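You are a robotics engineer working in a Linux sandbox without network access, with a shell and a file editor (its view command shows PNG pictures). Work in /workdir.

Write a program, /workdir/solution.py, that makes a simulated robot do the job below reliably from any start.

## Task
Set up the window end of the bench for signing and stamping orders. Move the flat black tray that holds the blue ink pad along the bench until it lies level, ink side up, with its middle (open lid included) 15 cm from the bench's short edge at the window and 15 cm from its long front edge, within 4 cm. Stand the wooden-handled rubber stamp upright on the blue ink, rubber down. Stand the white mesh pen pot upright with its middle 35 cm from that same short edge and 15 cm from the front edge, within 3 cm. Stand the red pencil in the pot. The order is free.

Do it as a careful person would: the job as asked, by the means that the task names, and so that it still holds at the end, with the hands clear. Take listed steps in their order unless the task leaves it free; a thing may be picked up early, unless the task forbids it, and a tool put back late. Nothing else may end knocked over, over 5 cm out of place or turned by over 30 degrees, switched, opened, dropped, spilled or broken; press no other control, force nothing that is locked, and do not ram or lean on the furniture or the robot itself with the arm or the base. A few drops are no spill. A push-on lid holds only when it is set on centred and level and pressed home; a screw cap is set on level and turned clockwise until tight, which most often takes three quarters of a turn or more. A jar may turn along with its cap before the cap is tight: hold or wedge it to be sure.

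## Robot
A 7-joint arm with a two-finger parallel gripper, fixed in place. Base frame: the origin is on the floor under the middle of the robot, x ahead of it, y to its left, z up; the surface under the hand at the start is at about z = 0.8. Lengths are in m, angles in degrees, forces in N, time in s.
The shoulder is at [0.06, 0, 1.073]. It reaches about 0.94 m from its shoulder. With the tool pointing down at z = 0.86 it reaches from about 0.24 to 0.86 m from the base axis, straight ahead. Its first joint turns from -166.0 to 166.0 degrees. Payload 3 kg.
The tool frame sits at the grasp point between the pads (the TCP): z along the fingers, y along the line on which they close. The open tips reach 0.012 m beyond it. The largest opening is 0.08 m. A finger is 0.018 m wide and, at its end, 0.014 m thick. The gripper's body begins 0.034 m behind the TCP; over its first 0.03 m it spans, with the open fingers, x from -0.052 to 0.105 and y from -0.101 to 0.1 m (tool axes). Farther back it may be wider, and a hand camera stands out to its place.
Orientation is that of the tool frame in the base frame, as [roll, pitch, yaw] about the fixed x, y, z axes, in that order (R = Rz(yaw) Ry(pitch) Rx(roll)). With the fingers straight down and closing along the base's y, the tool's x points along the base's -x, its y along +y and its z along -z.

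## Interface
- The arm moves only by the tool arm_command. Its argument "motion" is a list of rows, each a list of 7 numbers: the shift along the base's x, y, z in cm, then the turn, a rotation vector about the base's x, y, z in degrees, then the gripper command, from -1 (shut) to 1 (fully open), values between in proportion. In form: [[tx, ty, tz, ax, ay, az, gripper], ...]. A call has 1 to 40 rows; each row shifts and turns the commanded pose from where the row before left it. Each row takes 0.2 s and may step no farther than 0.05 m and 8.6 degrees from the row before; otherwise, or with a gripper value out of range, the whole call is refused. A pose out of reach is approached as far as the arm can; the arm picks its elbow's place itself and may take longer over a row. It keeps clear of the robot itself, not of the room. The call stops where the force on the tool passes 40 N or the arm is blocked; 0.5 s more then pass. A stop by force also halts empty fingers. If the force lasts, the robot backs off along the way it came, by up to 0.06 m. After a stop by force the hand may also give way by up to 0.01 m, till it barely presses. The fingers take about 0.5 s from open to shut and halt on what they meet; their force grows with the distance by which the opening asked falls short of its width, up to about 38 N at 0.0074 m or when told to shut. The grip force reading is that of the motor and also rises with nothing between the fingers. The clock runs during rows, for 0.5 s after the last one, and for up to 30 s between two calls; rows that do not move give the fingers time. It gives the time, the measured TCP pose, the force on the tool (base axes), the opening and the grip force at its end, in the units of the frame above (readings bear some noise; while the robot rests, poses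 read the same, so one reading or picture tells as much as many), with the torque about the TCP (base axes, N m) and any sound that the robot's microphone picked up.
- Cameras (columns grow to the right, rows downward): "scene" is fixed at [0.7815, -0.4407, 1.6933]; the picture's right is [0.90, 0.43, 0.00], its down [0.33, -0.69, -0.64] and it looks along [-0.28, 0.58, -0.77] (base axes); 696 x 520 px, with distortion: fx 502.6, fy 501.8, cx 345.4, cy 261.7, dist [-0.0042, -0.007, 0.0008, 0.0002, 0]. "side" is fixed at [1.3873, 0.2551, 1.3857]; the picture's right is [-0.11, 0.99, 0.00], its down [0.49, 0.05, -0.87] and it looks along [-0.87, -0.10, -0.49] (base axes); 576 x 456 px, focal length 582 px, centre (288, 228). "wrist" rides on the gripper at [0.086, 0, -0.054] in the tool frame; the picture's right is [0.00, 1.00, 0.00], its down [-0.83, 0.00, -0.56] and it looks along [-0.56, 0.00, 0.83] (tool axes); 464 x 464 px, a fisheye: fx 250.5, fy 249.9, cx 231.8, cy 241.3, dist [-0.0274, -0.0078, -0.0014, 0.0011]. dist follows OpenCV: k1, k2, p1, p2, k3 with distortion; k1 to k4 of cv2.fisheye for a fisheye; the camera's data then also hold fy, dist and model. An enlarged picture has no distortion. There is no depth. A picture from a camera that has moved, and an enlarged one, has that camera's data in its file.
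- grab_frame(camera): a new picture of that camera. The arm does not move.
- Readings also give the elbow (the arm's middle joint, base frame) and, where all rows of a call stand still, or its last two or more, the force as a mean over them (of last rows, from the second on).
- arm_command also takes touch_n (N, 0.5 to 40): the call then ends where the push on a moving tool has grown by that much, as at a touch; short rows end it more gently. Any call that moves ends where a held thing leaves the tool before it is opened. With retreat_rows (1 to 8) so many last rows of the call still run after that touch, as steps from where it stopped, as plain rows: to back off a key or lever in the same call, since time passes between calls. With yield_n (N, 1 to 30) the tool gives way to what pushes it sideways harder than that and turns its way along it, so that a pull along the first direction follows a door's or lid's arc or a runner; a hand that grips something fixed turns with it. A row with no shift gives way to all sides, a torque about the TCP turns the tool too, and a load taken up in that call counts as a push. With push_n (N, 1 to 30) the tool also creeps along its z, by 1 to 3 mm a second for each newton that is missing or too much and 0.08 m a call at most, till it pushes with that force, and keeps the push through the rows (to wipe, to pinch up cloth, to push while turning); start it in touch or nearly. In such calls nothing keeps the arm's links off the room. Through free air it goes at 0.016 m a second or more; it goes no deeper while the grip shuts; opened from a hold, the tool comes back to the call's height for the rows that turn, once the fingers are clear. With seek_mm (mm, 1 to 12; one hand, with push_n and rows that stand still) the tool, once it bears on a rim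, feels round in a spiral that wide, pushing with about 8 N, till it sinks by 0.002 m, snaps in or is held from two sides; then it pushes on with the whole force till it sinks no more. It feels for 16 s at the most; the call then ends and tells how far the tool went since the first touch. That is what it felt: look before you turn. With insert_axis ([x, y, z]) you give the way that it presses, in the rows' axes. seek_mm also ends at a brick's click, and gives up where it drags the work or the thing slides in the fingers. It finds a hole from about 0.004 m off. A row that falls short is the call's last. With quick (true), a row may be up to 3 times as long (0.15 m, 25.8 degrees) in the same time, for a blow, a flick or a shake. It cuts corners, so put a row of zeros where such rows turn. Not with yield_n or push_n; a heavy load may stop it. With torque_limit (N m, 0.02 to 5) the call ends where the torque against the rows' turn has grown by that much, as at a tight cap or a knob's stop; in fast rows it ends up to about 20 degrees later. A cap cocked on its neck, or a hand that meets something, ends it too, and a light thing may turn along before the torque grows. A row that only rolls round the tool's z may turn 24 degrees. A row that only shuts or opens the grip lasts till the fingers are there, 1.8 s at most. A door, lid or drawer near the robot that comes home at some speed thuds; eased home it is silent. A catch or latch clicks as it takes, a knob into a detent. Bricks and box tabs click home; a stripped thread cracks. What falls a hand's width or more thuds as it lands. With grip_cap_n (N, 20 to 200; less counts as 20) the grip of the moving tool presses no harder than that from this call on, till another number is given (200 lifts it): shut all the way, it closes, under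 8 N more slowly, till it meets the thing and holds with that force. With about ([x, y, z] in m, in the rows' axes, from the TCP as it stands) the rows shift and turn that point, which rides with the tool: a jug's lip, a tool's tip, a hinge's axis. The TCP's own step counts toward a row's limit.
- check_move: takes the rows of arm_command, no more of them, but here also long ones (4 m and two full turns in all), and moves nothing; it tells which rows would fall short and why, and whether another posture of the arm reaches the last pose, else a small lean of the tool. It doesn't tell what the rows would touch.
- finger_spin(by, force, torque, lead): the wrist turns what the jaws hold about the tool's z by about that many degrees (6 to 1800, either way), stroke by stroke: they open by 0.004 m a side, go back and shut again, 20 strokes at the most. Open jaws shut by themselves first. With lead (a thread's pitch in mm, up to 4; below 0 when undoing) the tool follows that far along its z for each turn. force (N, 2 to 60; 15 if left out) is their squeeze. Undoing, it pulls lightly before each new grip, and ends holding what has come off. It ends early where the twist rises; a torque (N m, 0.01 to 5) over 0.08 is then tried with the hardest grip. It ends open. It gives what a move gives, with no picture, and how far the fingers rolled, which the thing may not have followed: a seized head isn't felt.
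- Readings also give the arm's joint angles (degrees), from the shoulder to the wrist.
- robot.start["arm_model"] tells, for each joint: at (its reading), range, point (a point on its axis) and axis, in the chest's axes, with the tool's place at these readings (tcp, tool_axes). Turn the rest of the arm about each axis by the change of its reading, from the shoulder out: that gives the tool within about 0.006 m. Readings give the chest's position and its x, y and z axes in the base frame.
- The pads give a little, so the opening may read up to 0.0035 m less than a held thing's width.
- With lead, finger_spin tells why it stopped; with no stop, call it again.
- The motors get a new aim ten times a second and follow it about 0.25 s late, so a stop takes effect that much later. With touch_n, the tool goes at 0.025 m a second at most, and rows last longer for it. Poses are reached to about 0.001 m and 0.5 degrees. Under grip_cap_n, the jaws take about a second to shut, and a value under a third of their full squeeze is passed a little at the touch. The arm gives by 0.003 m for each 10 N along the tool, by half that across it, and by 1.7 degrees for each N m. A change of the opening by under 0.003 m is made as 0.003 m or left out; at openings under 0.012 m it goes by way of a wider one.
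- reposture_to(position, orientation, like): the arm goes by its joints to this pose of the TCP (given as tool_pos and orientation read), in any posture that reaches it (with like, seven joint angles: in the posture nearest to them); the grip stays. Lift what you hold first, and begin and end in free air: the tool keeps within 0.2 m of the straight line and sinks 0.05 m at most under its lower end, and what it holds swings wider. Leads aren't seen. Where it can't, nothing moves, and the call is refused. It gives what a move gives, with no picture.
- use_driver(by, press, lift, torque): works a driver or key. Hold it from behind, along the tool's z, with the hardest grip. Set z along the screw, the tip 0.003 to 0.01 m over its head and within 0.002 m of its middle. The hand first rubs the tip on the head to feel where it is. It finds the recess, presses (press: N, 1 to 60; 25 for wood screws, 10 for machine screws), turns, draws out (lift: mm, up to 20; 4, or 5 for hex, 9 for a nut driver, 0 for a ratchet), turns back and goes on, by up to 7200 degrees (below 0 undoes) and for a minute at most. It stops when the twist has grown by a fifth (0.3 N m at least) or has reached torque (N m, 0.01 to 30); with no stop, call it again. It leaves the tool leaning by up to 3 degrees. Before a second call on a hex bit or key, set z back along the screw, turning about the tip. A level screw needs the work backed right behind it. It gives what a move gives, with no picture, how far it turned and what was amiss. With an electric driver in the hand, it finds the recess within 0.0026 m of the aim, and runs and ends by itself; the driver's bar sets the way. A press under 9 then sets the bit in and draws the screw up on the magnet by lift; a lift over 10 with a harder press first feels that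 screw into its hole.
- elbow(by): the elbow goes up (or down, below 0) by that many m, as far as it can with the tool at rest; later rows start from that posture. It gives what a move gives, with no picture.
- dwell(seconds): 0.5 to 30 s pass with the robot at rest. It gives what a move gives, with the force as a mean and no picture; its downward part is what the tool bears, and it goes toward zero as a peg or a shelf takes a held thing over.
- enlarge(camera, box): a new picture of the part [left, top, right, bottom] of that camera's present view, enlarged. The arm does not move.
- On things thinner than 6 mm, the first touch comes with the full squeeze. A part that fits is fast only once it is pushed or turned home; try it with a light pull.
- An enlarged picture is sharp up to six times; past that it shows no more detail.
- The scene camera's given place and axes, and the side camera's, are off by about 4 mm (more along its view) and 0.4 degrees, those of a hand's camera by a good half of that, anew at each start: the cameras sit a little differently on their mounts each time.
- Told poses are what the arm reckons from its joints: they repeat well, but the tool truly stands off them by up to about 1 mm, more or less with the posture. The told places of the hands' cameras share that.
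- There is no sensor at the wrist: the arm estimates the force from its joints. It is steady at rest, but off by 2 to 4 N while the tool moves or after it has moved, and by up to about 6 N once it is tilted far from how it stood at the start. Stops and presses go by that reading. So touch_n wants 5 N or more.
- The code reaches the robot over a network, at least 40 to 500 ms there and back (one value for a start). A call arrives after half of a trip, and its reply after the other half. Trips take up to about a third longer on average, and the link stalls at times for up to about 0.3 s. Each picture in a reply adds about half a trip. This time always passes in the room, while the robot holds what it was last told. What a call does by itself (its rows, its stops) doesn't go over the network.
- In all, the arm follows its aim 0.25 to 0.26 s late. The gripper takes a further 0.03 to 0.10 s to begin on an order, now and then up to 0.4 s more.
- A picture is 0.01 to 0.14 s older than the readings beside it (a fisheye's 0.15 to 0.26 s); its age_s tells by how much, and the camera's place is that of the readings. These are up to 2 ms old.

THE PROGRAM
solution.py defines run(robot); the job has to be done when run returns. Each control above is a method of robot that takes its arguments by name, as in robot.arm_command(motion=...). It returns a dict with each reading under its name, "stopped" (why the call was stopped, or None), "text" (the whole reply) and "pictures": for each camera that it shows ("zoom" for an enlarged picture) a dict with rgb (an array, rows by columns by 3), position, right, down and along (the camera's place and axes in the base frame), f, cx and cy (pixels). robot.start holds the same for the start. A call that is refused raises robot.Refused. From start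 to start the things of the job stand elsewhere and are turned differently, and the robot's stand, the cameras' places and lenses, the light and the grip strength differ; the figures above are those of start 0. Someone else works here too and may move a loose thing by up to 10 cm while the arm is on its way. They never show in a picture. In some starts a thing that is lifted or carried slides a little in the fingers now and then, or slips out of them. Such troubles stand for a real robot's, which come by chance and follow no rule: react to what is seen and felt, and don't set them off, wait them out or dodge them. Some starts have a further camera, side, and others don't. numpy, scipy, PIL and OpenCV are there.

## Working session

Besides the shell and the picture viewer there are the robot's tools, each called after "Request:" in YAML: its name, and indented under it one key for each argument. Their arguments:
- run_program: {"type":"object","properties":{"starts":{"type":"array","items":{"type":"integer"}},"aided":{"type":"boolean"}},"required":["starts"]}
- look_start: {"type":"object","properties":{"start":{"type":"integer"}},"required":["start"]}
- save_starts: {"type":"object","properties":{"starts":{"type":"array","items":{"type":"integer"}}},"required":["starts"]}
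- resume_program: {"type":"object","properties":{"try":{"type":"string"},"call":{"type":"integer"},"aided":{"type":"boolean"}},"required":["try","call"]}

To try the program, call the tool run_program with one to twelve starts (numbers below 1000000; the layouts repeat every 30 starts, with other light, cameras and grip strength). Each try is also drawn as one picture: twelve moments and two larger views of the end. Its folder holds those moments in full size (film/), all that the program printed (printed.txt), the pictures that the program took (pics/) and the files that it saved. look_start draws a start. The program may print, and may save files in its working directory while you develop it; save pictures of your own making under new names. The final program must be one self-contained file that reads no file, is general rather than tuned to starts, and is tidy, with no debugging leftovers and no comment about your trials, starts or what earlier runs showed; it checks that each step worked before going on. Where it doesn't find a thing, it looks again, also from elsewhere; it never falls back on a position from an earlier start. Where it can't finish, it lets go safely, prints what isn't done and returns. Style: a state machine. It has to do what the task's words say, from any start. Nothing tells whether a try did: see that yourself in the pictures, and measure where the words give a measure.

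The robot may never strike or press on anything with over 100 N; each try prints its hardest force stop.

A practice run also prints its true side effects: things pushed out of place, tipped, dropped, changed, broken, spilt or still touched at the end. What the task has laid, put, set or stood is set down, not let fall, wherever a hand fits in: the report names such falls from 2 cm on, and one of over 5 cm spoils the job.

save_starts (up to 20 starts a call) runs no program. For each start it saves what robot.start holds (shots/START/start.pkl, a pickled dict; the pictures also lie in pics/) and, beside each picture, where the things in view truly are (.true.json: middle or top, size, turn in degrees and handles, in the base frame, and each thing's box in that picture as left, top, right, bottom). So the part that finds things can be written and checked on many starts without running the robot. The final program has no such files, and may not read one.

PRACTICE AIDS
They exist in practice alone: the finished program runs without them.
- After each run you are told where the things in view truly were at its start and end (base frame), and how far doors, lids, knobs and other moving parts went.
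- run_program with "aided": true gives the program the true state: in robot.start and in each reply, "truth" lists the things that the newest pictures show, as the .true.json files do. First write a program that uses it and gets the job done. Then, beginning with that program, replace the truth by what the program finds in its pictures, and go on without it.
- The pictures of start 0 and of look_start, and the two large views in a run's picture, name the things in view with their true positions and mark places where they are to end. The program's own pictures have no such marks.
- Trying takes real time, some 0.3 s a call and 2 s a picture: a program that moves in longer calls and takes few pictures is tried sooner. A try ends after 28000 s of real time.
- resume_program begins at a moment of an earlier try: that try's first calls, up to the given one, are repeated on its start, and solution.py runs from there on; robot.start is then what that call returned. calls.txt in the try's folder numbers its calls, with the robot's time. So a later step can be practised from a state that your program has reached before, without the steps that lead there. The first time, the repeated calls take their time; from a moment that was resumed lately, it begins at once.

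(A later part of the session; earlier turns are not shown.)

```bash
cd /workdir/dev && cat p1*.py p2*.py p3*.py
```

```text
"""Sets up the window end of the bench: ink tray, rubber stamp, pen pot and pencil.

The program is a state machine (class Job).  It measures the bench's corner and the fixed
clutter with the hand camera, finds the four things by fitting their outlines to the pictures,
and then does one move at a time, chosen from what it sees, until it sees the job done.
Lengths are in metres and angles in degrees, in the robot's base frame.
"""
import itertools
from collections import Counter, namedtuple
from contextlib import suppress
from functools import partial

import cv2
import numpy as np
from scipy import ndimage, optimize, spatial
from scipy.spatial.transform import Rotation

BENCH_Z = 0.8
UP = np.array([0.0, 0.0, 1.0])


# ---------------------------------------------------------------- geometry

def ramp(x, zero, one):
    return np.clip((x - zero) / (one - zero), 0.0, 1.0)


def unit(v):
    return v / np.linalg.norm(v)


def wrap(angle):
    return (angle + 180.0) % 360.0 - 180.0


def heading(v):
    return np.degrees(np.arctan2(v[1], v[0]))


def pose(at=(0, 0, 0), **turns):
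    """A 4x4 pose: the turns about the fixed x, y, z axes in the order given, then the shift."""
    m = np.eye(4)
    for axis, angle in turns.items():
        i, j = {"x": (1, 2), "y": (2, 0), "z": (0, 1)}[axis]
        c, s = np.cos(np.radians(angle)), np.sin(np.radians(angle))
        m[[i, j]] = c * m[i] - s * m[j], s * m[i] + c * m[j]
    m[:3, 3] = at
    return m


def shifted(m, by):
    m = m.copy()
    m[..., :3, 3] += by
    return m


def spun(m, angle):
    """The pose turned about the vertical through its origin."""
    out = pose(z=angle) @ m
    out[:3, 3] = m[:3, 3]
    return out


def apply(m, points):
    return points @ np.swapaxes(m[..., :3, :3], -1, -2) + m[..., None, :3, 3]


def tilt(m):
    """The angle between a pose's z axis and the vertical."""
    return np.degrees(np.arccos(np.clip(m[..., 2, 2], -1, 1)))


def corners(low, high):
    return np.array(list(itertools.product(*zip(low, high))), float)


def ring(radius, z, count=20):
    a = np.linspace(0, 2 * np.pi, count, endpoint=False)
    return np.column_stack([radius * np.cos(a), radius * np.sin(a), np.full(count, z)])


def ball(radius, z):
    return np.vstack([ring(radius * np.cos(a), z + radius * np.sin(a))
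                      for a in np.linspace(-1.4, 1.4, 9)])


def box_distance(points, low, high):
    d = np.abs(points - np.add(low, high) / 2) - np.subtract(high, low) / 2
    return np.linalg.norm(np.maximum(d, 0), axis=-1) + np.minimum(d.max(-1), 0)


def prism_distance(sideways, above):
    return np.hypot(np.maximum(sideways, 0), np.maximum(above, 0)) + np.minimum(
        np.maximum(sideways, above), 0)


# ---------------------------------------------------------------- the hand's shape

TIP = 0.012                                            # the tips reach this far beyond the TCP
HAND_BOXES = [
    ((-0.021, -0.102, -0.070), (0.021, 0.102, -0.034)),    # body, lower half
    ((-0.031, -0.104, -0.125), (0.031, 0.104, -0.070)),    # body, upper half
    ((-0.052, -0.018, -0.083), (-0.021, 0.018, -0.046)),   # box on its back
    ((0.078, -0.015, -0.085), (0.109, 0.015, -0.052)),     # camera
    ((0.031, -0.006, -0.098), (0.078, 0.006, -0.078)),     # camera stalk
    ((-0.045, -0.090, -0.155), (0.045, 0.045, -0.115)),    # flange
    ((-0.060, -0.060, -0.270), (0.060, 0.060, -0.155)),    # wrist
]


def finger_boxes(gap):
    g = gap / 2
    one = [((-0.009, g, -0.008), (0.009, g + 0.014, TIP)),
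           ((-0.010, g + 0.008, -0.020), (0.010, g + 0.021, -0.008)),
           ((-0.011, g + 0.010, -0.034), (0.011, g + 0.025, -0.020))]
    return one + [((a[0], -b[1], a[2]), (b[0], -a[1], b[2])) for a, b in one]


def box_points(boxes, step):
    """Points all over the faces of boxes."""
    points = []
    for low, high in boxes:
        axes = [np.linspace(a, b, int(np.ceil((b - a) / step)) + 1) for a, b in zip(low, high)]
        p = np.array(list(itertools.product(*axes)))
        points.append(p[box_distance(p, low, high) > -1e-6])
    return np.vstack(points)


HAND_POINTS = box_points(HAND_BOXES, 0.025)


# ---------------------------------------------------------------- pictures

class Picture:
    """One picture with its camera model and maps of how far each pixel is of each paint."""

    def __init__(self, data, tool=None, gap=None):
        self.origin = np.array(data["position"], float)
        self.axes = Rotation.from_matrix([data["right"], data["down"], data["along"]]).as_matrix()
        self.focal = np.array([data["f"], data.get("fy", data["f"])])
        self.centre = np.array([data["cx"], data["cy"]])
        self.dist = np.array(data.get("dist", np.zeros(5)), float)
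        self.fisheye = data.get("model") == "fisheye"
        self.on_hand = tool is not None
        rgb = cv2.GaussianBlur(np.asarray(data["rgb"], np.float32), (0, 0), 0.6)
        self.maps = self._paints(rgb)
        self.maps["open"] = np.ones(rgb.shape[:2], np.float32)
        if self.on_hand:
            self.maps["open"] -= self._hidden_by_hand(tool, gap)

    @staticmethod
    def _paints(rgb):
        log = np.log(rgb + 4)
        redness, warmth = log[..., 0] - log[..., 1], log[..., 0] - log[..., 2]
        green, blue = rgb[..., 1], rgb[..., 2]
        wood = (warmth > 0.45) & (redness < 0.6)
        level = np.median(green[wood]) if wood.any() else np.median(green)
        neutral = ramp(warmth, 0.45, 0.25)
        yellow = (1.25 * green - blue - 0.2 * rgb[..., 0]) / level * ramp(warmth, 0.3, 0.55)
        yellow = cv2.morphologyEx(yellow, cv2.MORPH_CLOSE, np.ones((5, 5)))
        white = neutral * ramp(blue / level, 0.8, 1.8) * ramp(warmth, -0.5, -0.3)
        wood_yellow = np.median(yellow[wood]) if wood.any() else 0.0
        return {
            "log": log,
            "blue": ramp(-warmth, 0.35, 0.75) * ramp((blue - rgb[..., 0]) / level, 0.2, 0.45),
            "red": ramp(redness, 0.45, 0.85),
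            "grey": ramp(warmth, 0.55, 0.2),
            "white": cv2.morphologyEx(white, cv2.MORPH_CLOSE, np.ones((5, 5))),
            "tan": ramp(yellow, 0.5 * wood_yellow, wood_yellow + 0.45),
            "bare": np.maximum(ramp(warmth, 0.3, 0.5), ramp(blue / level, 1.1, 0.9))
                    * ramp(warmth, -0.4, -0.2),
        }

    def _hidden_by_hand(self, tool, gap):
        height, width = self.maps["open"].shape
        pixels = np.stack(np.meshgrid(np.arange(0, width, 4), np.arange(0, height, 4)), -1)
        rays = self.rays(pixels + 1.5) @ tool[:3, :3]
        eye = (self.origin - tool[:3, 3]) @ tool[:3, :3]
        hidden = np.zeros(rays.shape[:2], bool)
        for low, high in HAND_BOXES[:2] + finger_boxes(gap):
            a, b = (np.array(low) - 0.003 - eye) / rays, (np.array(high) + 0.003 - eye) / rays
            hidden |= np.minimum(a, b).max(-1).clip(0) < np.maximum(a, b).min(-1)
        return cv2.resize(np.float32(hidden), (width, height))

    def _fisheye_gain(self, angle):
        return np.polyval([*self.dist[3::-1], 1.0], angle ** 2)

    def rays(self, pixels):
        xy = (pixels - self.centre) / self.focal
        radius = np.linalg.norm(xy, axis=-1, keepdims=True) + 1e-9
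        angle = np.arctan(radius)
        if self.fisheye:
            for _ in range(4):
                angle = radius / self._fisheye_gain(angle)
        return np.concatenate([xy / radius * np.sin(angle), np.cos(angle)], -1) @ self.axes

    def project(self, points):
        """Pixel places of points; those out of view come out far off the picture."""
        x, y, z = np.moveaxis((points - self.origin) @ self.axes.T, -1, 0)
        radius, k = np.hypot(x, y) + 1e-9, self.dist
        angle = np.arctan2(radius, z)
        if self.fisheye:
            gain = angle * self._fisheye_gain(angle) / radius
            a, b = x * gain, y * gain
        else:
            a, b = x / np.maximum(z, 1e-3), y / np.maximum(z, 1e-3)
            r2 = a * a + b * b
            gain = 1 + r2 * (k[0] + r2 * (k[1] + r2 * k[4]))
            a, b = (a * gain + 2 * k[2] * a * b + k[3] * (r2 + 2 * a * a),
                    b * gain + 2 * k[3] * a * b + k[2] * (r2 + 2 * b * b))
        pixels = np.stack([a, b], -1) * self.focal + self.centre
        return np.float32(np.where(angle[..., None] < 1.08, pixels, -100))

    def sample(self, points, *names):
        """The named maps at a 2-D array of points."""
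        pixels = self.project(points)
        return [cv2.remap(self.maps[n], pixels, None, cv2.INTER_LINEAR) for n in names]

    def cast(self, points, z=BENCH_Z):
        """Where the lines of sight through points meet a level plane."""
        d = points - self.origin
        return self.origin + d * ((z - self.origin[2]) / np.minimum(d[..., 2:], -1e-3))


def level_grid(frame, xs, ys):
    """Points on the x-y plane of a frame, indexed [x, y]."""
    x, y = np.meshgrid(xs, ys, indexing="ij")
    return frame[:3, 3] + x[..., None] * frame[:3, 0] + y[..., None] * frame[:3, 1]


# ---------------------------------------------------------------- the bench's corner

EDGE_STEP = 0.003
MIN_FRONT, MIN_END = 0.075, 0.03                       # the strengths that make an edge believed
CLEAR_FRONT = 0.12                                     # the strength that needs no further view


def grain_direction(pictures):
    """The direction, modulo 90 degrees, that the straight lines in the wood run in."""
    votes = np.zeros(180)
    span = np.arange(-0.4, 0.4, EDGE_STEP)
    for picture in pictures:
        grid = level_grid(pose([*picture.origin[:2], BENCH_Z]), span, span)
        log, grey, seen = picture.sample(grid, "log", "grey", "open")
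        gx, gy = np.gradient(cv2.GaussianBlur(log[..., 0], (0, 0), 1.5))
        tensor = ndimage.gaussian_filter((gx + 1j * gy) ** 2, 4)
        wood = cv2.erode(np.uint8((grey < 0.5) & (seen > 0.9)), np.ones((15, 15))) > 0
        bins = np.round(np.degrees(np.angle(tensor[wood]))).astype(int) % 180
        votes += np.bincount(bins, np.minimum(np.abs(tensor[wood]) ** 0.5, 0.02), 180)
    return np.argmax(ndimage.gaussian_filter1d(votes, 2, mode="wrap")) / 2


def edge_strength(pictures, frame, xs, ys):
    """How strongly an edge along a frame's x shows at bench height in all the pictures.

    Lines on the floor or a wall shift from view to view and so drop out.  Zero means unseen.
    """
    grid = level_grid(frame, xs, ys)
    total, count = np.zeros(grid.shape[:2]), np.zeros(grid.shape[:2])
    for picture in pictures:
        log, seen = picture.sample(grid, "log", "open")
        log = cv2.blur(log, (1, 11))
        redness = log[..., 0] - log[..., 1]
        step = np.hypot(np.linalg.norm(np.roll(log, 1, 1) - np.roll(log, -1, 1), axis=-1),
                        2.5 * (np.roll(redness, 2, 1) - np.roll(redness, -2, 1)))
        step -= cv2.blur(np.minimum(step, 0.1), (15, 1))
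        step = cv2.dilate(step, np.ones((1, 3 if picture.on_hand else 7)))
        distance = np.linalg.norm(grid - picture.origin, axis=-1)
        weight = cv2.erode(seen, np.ones((13, 7)), borderValue=0) > 0.9
        weight = weight * (ramp(distance, 0.9, 0.6) if picture.on_hand else 0.5)
        total += weight * np.log(np.clip(step, 0.01, 0.25))
        count += weight
    return np.exp(total / np.maximum(count, 1e-6)) * ramp(count, 1.0, 2.0)


def find_edge(pictures, frame, along, across, share, weight=np.ones_like):
    """The best line near a frame's x direction, judged by the weakest share of its length.

    Returns its strength, weighted by its place across, and a frame on it.
    """
    xs, ys = np.arange(*along, EDGE_STEP), np.arange(*across, EDGE_STEP)
    strength = edge_strength(pictures, frame, xs, ys) * weight(ys)
    best = (0.0, frame)
    for slant in np.arange(-3, 3.1, 0.25):
        rows = np.arange(len(xs))
        shift = (rows - rows.mean()) * np.tan(np.radians(slant))
        columns = np.arange(len(ys)) + shift[:, None]
        lines = ndimage.map_coordinates(
            strength, [np.broadcast_to(rows[:, None], columns.shape), columns], order=1)
        weakest = np.sort(lines, axis=0)[:int(share * len(xs))]
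        profile = ndimage.gaussian_filter1d(weakest.mean(0), 1)
        if profile.max() > best[0]:
            best = profile.max(), frame @ pose([xs.mean(), ys[profile.argmax()], 0], z=slant)
    return best


def find_front_edge(pictures, place, least):
    """A frame on the front edge, abreast of the robot, with y across the bench; or None."""
    grain = grain_direction([p for p in pictures if p.on_hand])
    found = []
    for turn in range(0, 360, 90):
        frame = pose([0, 0, BENCH_Z], z=grain + turn)
        x, y, _ = apply(np.linalg.inv(frame), place[None])[0]
        if y > 0.3:
            found.append(find_edge(pictures, frame, (x - 0.35, x + 0.35), (0.2, y + 0.03), 0.8))
    strength, edge = max(found, key=lambda f: f[0], default=(0, None))
    if strength < least:
        return None
    return edge @ pose([np.linalg.inv(edge)[0, 3], 0, 0])


def find_corner(pictures, front):
    """The bench's frame: at its nearer corner, x along the bench, y across it; or None.

    The corner is where a line across the bench begins and the front edge goes no farther.
    """
    found = []
    for side in (1, -1):
        frame = front @ np.diag([side, 1, 1, 1])

        def front_has_ended(outward):
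            beyond = edge_strength(pictures, frame, -outward - 0.04,
                                   np.arange(-0.03, 0.031, EDGE_STEP))[:, 8:13].max(1)
            return ramp(ndimage.uniform_filter1d(beyond, 13), 0.09, 0.045) * (beyond > 0)

        strength, end = find_edge(pictures, frame @ pose(z=90), (0.015, 0.24), (0.05, 0.75), 0.7,
                                  front_has_ended)
        found.append((strength, frame @ pose([(np.linalg.inv(frame) @ end)[0, 3], 0, 0])))
    strength, corner = max(found, key=lambda f: f[0])
    return corner if strength > MIN_END else None


def refine_corner(pictures, corner):
    """The bench's frame measured again on pictures taken close to the corner."""
    strength, end = find_edge(pictures, corner @ pose(z=90), (0.015, 0.26), (-0.04, 0.04), 0.6)
    if strength > MIN_END:
        corner = corner @ pose([(np.linalg.inv(corner) @ end)[0, 3], 0, 0])
    strength, front = find_edge(pictures, corner, (0.02, 0.45), (-0.12, 0.12), 0.8)
    if strength > MIN_FRONT:
        corner = corner @ pose([0, (np.linalg.inv(corner) @ front)[1, 3], 0])
    return corner


# ---------------------------------------------------------------- the four things

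INK = np.array([0.0, -0.036, 0.014])                   # the ink's middle in the tray's frame
INK_HALF = np.array([0.048, 0.029])
LID_FLOOR = 0.004
TRAY_BASE = (-0.055, -0.072, 0), (0.055, 0, 0.016)
TRAY_LID = (-0.055, 0, 0), (0.055, 0.072, 0.009)
STAMP_BLOCK = (-0.031, -0.016, 0), (0.031, 0.016, 0.019)
RUBBER = corners((-0.030, -0.014, 0), (0.030, 0.014, 0.004))
KNOB_RADIUS, KNOB_Z = 0.016, 0.062
POT_RADIUS, POT_HEIGHT = 0.041, 0.098
PENCIL_HALF, PENCIL_RADIUS = 0.086, 0.004


def rod(start, end, radius, end_radius=None):
    """A round piece of the pencil, along x."""
    points = np.vstack([ring(radius, start, 8), ring(end_radius or radius, end, 8)])
    return points[:, [2, 0, 1]]


# A way in which a thing can rest on a level top, the point of it at which its paint stands out
# most, and the yaws to try.
Rest = namedtuple("Rest", "pose mark yaws")
STAMP_LYING = pose((0, 0, KNOB_RADIUS), x=90)

# parts: convex pieces with their paint, the first paint being the one to look for.
# blob, size: the width and the reach of the patch of that paint.  boxes: the room that it takes.
Shape = namedtuple("Shape", "parts blob size rests boxes")
SHAPES = {
    "tray": Shape(
        [("blue", corners((-0.048, -0.065, INK[2]), (0.048, -0.007, INK[2]))),
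         ("grey", corners(*TRAY_BASE)), ("grey", corners(*TRAY_LID))],
        0.022, 0.125, [Rest(pose(), INK, range(0, 360, 15))], [TRAY_BASE, TRAY_LID]),
    "stamp": Shape(
        [("tan", corners((-0.030, -0.014, 0.004), (0.030, 0.014, 0.018))),
         ("tan", np.vstack([ring(0.011, 0.018), ring(0.0075, 0.033)])),
         ("tan", np.vstack([ring(0.0075, 0.033), ring(0.012, 0.051)])),
         ("tan", ball(KNOB_RADIUS, KNOB_Z))],
        0.011, 0.05,
        [Rest(pose(), 0.03 * UP, range(0, 180, 15)),
         *(Rest(STAMP_LYING, z * UP, range(0, 360, 15)) for z in (0.014, 0.055))],
        [STAMP_BLOCK, ((-0.014, -0.014, 0), (0.014, 0.014, KNOB_Z + KNOB_RADIUS))]),
    "pot": Shape(
        [("white", np.vstack([ring(POT_RADIUS, 0, 32), ring(POT_RADIUS, POT_HEIGHT, 32)]))],
        0.022, 0.07, [Rest(pose(), POT_HEIGHT / 2 * UP, [0])],
        [((-x, -y, 0), (x, y, POT_HEIGHT)) for x, y in ring(POT_RADIUS, 0, 16)[1:4, :2]]),
    "pencil": Shape(
        [("red", rod(-0.063, 0.073, 0.0037)), ("white", rod(-0.075, -0.063, 0.0032)),
         (None, rod(-PENCIL_HALF, -0.075, 0.003)), (None, rod(0.073, PENCIL_HALF, 0.0037, 0.001))],
        0.03, 0.095,
        [Rest(pose(PENCIL_RADIUS * UP), np.array([0.005, 0, 0]), range(0, 360, 6))],
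        [((-PENCIL_HALF, -0.004, -0.004), (PENCIL_HALF, 0.004, 0.004))]),
}
Sighting = namedtuple("Sighting", "score pose")
SURE = 0.6                                             # the score from which a fit is believed
FAINT_RED = 0.1, 0.3                                   # thin shadows on the wood are no redder
THROUGH_MESH = 0.72                                    # the share of its score left in the pot


def anchor_of(name, thing):
    """The middle of a thing's painted part."""
    return apply(thing, SHAPES[name].rests[0].mark[None])[0]


def moved(name, before, after):
    """How far a thing has gone between two poses; a turn that it doesn't show counts as none."""
    a, b = [apply(p, box_points(SHAPES[name].boxes, 0.01)) for p in (before, after)]
    if name == "pot":
        return np.linalg.norm(a.mean(0) - b.mean(0)) + POT_HEIGHT / 2 * np.linalg.norm(
            before[:3, 2] - after[:3, 2])
    return spatial.cKDTree(a).query(b)[0].max() if name != "tray" else np.linalg.norm(
        a - b, axis=1).max()


def aligned(name, thing, like):
    """Of the poses in which a thing takes the same room, the one most like another pose."""
    if name == "pot":
        return shifted(like, thing[:3, 3] - like[:3, 3])
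    return thing @ pose(z=180) if name != "tray" and thing[:3, 0] @ like[:3, 0] < 0 else thing


def over_ink_half(tray, point):
    return box_distance(apply(np.linalg.inv(tray), point[None])[0] * [1, 1, 0], *TRAY_BASE) <= 0


class Closeup:
    """A small undistorted part of a picture, against which poses of one thing are scored."""

    def __init__(self, picture, shape, centre, most_pixels=128):
        self.shape, self.origin = shape, picture.origin
        distance = np.linalg.norm(centre - picture.origin)
        along = (centre - picture.origin) / distance
        right = unit(np.cross(picture.axes[1], along))
        self.axes = np.array([right, np.cross(along, right), along])
        half = (shape.size + 0.025) / distance
        self.size = int(np.clip(2 * half * picture.focal[0], 32, most_pixels))
        self.focal = self.size / (2 * half)
        span = (np.arange(2 * self.size) + 0.5) / (2 * self.focal) - half
        x, y = np.meshgrid(span, span)
        points = self.origin + np.dstack([x, y, np.ones_like(x)]) @ self.axes
        paints = list(dict.fromkeys(paint for paint, _ in shape.parts if paint))
        log, self.open, *maps = [cv2.resize(m, (self.size,) * 2, interpolation=cv2.INTER_AREA)
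                                 for m in picture.sample(points, "log", "open", *paints)]
        self.open = cv2.erode(self.open, np.ones((5, 5)))
        self.paints = dict(zip(paints, maps))
        self.margin = max(2, round(0.008 / distance * self.focal))
        self.counted = dict.fromkeys(paints, self.open)
        if "blue" in paints:
            # Wood in front of the ink and gaps within it may be the stamp, so they don't count.
            gaps = cv2.morphologyEx(self.paints["blue"], cv2.MORPH_BLACKHAT,
                                    np.ones((6 * self.margin + 1,) * 2))
            self.counted["blue"] = self.open * self.paints["grey"] * (1 - gaps)
        gx, gy = self._slopes(log)
        self.edges = ((gx + 1j * gy) ** 2).sum(-1) / ((gx * gx + gy * gy).sum(-1) + 0.02 ** 2)

    @staticmethod
    def _slopes(image):
        return [cv2.Sobel(image, cv2.CV_32F, dx, 1 - dx, scale=1 / 8) for dx in (1, 0)]

    def _fill(self, mask, points, value):
        local = (points - self.origin) @ self.axes.T
        pixels = local[:, :2] / np.maximum(local[:, 2:], 0.01) * self.focal + self.size / 2
        cv2.fillConvexPoly(mask, cv2.convexHull(np.int32((3 * pixels - 0.5) * 16)), value, shift=4)

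    def _draw(self, thing):
        masks = {}
        for paint, points in self.shape.parts:
            mask = masks.setdefault(paint, np.zeros((3 * self.size,) * 2, np.uint8))
            self._fill(mask, apply(thing, points), 255)
        if "tan" in masks and (self.origin - thing[:3, 3]) @ thing[:3, 2] < 0:
            self._fill(masks["tan"], apply(thing, RUBBER), 0)
        return {paint: np.float32(cv2.resize(mask, (self.size,) * 2, interpolation=cv2.INTER_AREA))
                / 255 for paint, mask in masks.items()}

    def redness(self, thing):
        """How red the picture is within the outline of the red parts."""
        mask = self._draw(thing)["red"] * self.open
        return (mask * self.paints["red"]).sum() / (mask.sum() + 1e-6)

    def score(self, thing):
        """How well the paint fills the outline and edges follow it, if enough of it is in view."""
        masks = self._draw(thing)
        fills, weights = [], []
        for paint, seen in self.paints.items():
            mask = masks[paint]
            band = np.minimum(8 * cv2.blur(mask, (2 * self.margin + 1,) * 2), 1)
            band *= self.counted[paint]
            band /= band.sum() + 1e-6
            a, b = mask - (mask * band).sum(), seen - (seen * band).sum()
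            spread = ((a * a * band).sum() + 1e-6) * ((b * b * band).sum() + 0.04 ** 2)
            fills.append((a * b * band).sum() / np.sqrt(spread))
            weights.append(0.25 if weights else 1.0)
        gx, gy = self._slopes(cv2.GaussianBlur(sum(masks.values()), (3, 3), 0))
        on = (gx != 0) | (gy != 0)
        slope = gx[on] + 1j * gy[on]
        length, in_view = np.abs(slope), self.open[on]
        follow = (self.edges[on] * slope.conj() ** 2).real / length
        shown = (length * in_view).sum() + 1e-6
        fit = (np.average(fills, weights=weights) + 2 * (follow * in_view).sum() / shown) / 3
        return fit * ramp(shown / (length.sum() + 1e-6), 0.3, 0.8)


def refine(score, place, steps, tries=120):
    """The best pose among place(change), searched from no change with the given first steps."""
    simplex = np.vstack([np.zeros(len(steps)), np.eye(len(steps))])
    result = optimize.minimize(lambda x: -score(place(x * steps)), simplex[0], method="Nelder-Mead",
                               options=dict(initial_simplex=simplex, xatol=0.05, fatol=0.002,
                                            maxfev=tries))
    return Sighting(-result.fun, place(result.x * steps))


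def blobs(picture, shape, z, near, radius, count):
    """The places at a height where a thing's paint stands out most."""
    step = 0.004
    span = np.arange(-radius - 0.13, radius + 0.13, step)
    grid = level_grid(pose([near[0], near[1], z]), span, span)
    paint, seen = picture.sample(grid, shape.parts[0][0], "open")
    inner = cv2.GaussianBlur(paint * seen, (0, 0), shape.blob / step)
    paint = cv2.blur(paint, (3, 3))
    around = []
    for shift in np.round(ring(shape.size / step, 0, 16)[:, :2]).astype(int):
        there, known = [np.roll(m, shift, (0, 1)) for m in (paint, seen)]
        around.append(np.where(known > 0.9, there, inner))
    contrast = cv2.GaussianBlur(inner - np.sort(around, axis=0)[4:12].mean(0), (0, 0), 2)
    peaks = (contrast >= cv2.dilate(contrast, np.ones((11, 11)))) & (contrast > 0.015)
    peaks &= np.linalg.norm(grid[..., :2] - near[:2], axis=-1) < radius
    return grid[peaks][np.argsort(-contrast[peaks])[:count]]


def settle(picture, name, thing):
    """The best fit near a pose, moving it only in the level plane."""
    def place(change):
        return shifted(spun(thing, (name != "pot") * change[2]), [*change[:2], 0])

    closeup = Closeup(picture, SHAPES[name], anchor_of(name, thing))
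    score, thing = refine(closeup.score, place, np.array([0.004, 0.004, 3]))
    if name == "pencil":
        score *= ramp(closeup.redness(thing), *FAINT_RED)
    return Sighting(score, thing)


def sightings(picture, name, near, radius, floor=BENCH_Z, count=4):
    """The poses of a thing, resting on a floor near a place, that fit a picture best."""
    shape, found = SHAPES[name], []
    for rest in shape.rests:
        mark = apply(rest.pose, rest.mark[None])[0]
        for centre in blobs(picture, shape, floor + mark[2], near, radius, count):
            thing = max((pose(centre, z=yaw) @ shifted(rest.pose, -mark) for yaw in rest.yaws),
                        key=Closeup(picture, shape, centre).score)
            found.append(settle(picture, name, thing))
    return found


def pencil_in_pot(pot, azimuth, lean, end, foot):
    """The pencil with one end on the pot's floor, so far off its middle, leaning the other way."""
    return (pose(pot[:3, 3], z=azimuth) @ pose((foot, 0, 0.006), y=90 - lean)
            @ pose((-PENCIL_HALF, 0, 0), z=90 - 90 * end))


def sight_pencil_in_pot(picture, pot):
    closeup = Closeup(picture, SHAPES["pencil"], pot[:3, 3] + 0.075 * UP, 160)
    azimuth, end = max(itertools.product(range(0, 360, 6), (1, -1)), key=lambda c: closeup.score(
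        pencil_in_pot(pot, c[0], 35, c[1], 0.033)))

    def place(change):
        aside = pose((0, np.clip(change[3], -0.015, 0.015), 0))
        return pencil_in_pot(pot, azimuth + change[0], np.clip(35 + change[1], 5, 42), end,
                             np.clip(0.033 + change[2], -0.03, 0.04)) @ aside

    found = refine(closeup.score, place, np.array([3, 3, 0.003, 0.002]))
    return found._replace(score=found.score / THROUGH_MESH)


def red_end(picture, tool):
    """How far round the camera sees the held pencil's red go, as an angle from the tool's z."""
    angles = np.arange(-40, 25, 0.25)
    out, aside = np.meshgrid(np.radians(angles), np.linspace(-0.04, 0.04, 9), indexing="ij")
    rays = np.dstack([np.sin(out), aside, np.cos(out)]) @ tool[:3, :3].T
    red, seen = picture.sample(picture.origin + rays, "red", "open")
    return angles[np.argmax(np.cumsum((red.max(1) - 0.5) * (seen.min(1) > 0.9)))]


def swung_hold(hold, eye, before, after):
    """The hold on a pencil that has swung about the grip, its red end seen at two angles.

    The work is done in the plane in which it swings, in the tool's (z, x).
    """
    middle, axis = np.linalg.inv(hold)[[2, 0]][:, [3, 0]].T
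    axis, eye = axis * np.sign(axis[1]), eye[[2, 0]]
    pinch = middle - axis * middle[1] / axis[1]
    before, after = pose(z=before)[:2, 0], pose(z=after)[:2, 0]
    length = np.linalg.solve(np.column_stack([axis, -before]), eye - pinch)[0]
    nearest = eye + after * ((pinch - eye) @ after) - pinch
    now = nearest + after * np.sqrt(max(length ** 2 - nearest @ nearest, 0))
    pivot = pose((pinch[1], 0, pinch[0]))
    return hold @ pivot @ pose(y=heading(axis) - heading(now)) @ np.linalg.inv(pivot)
```

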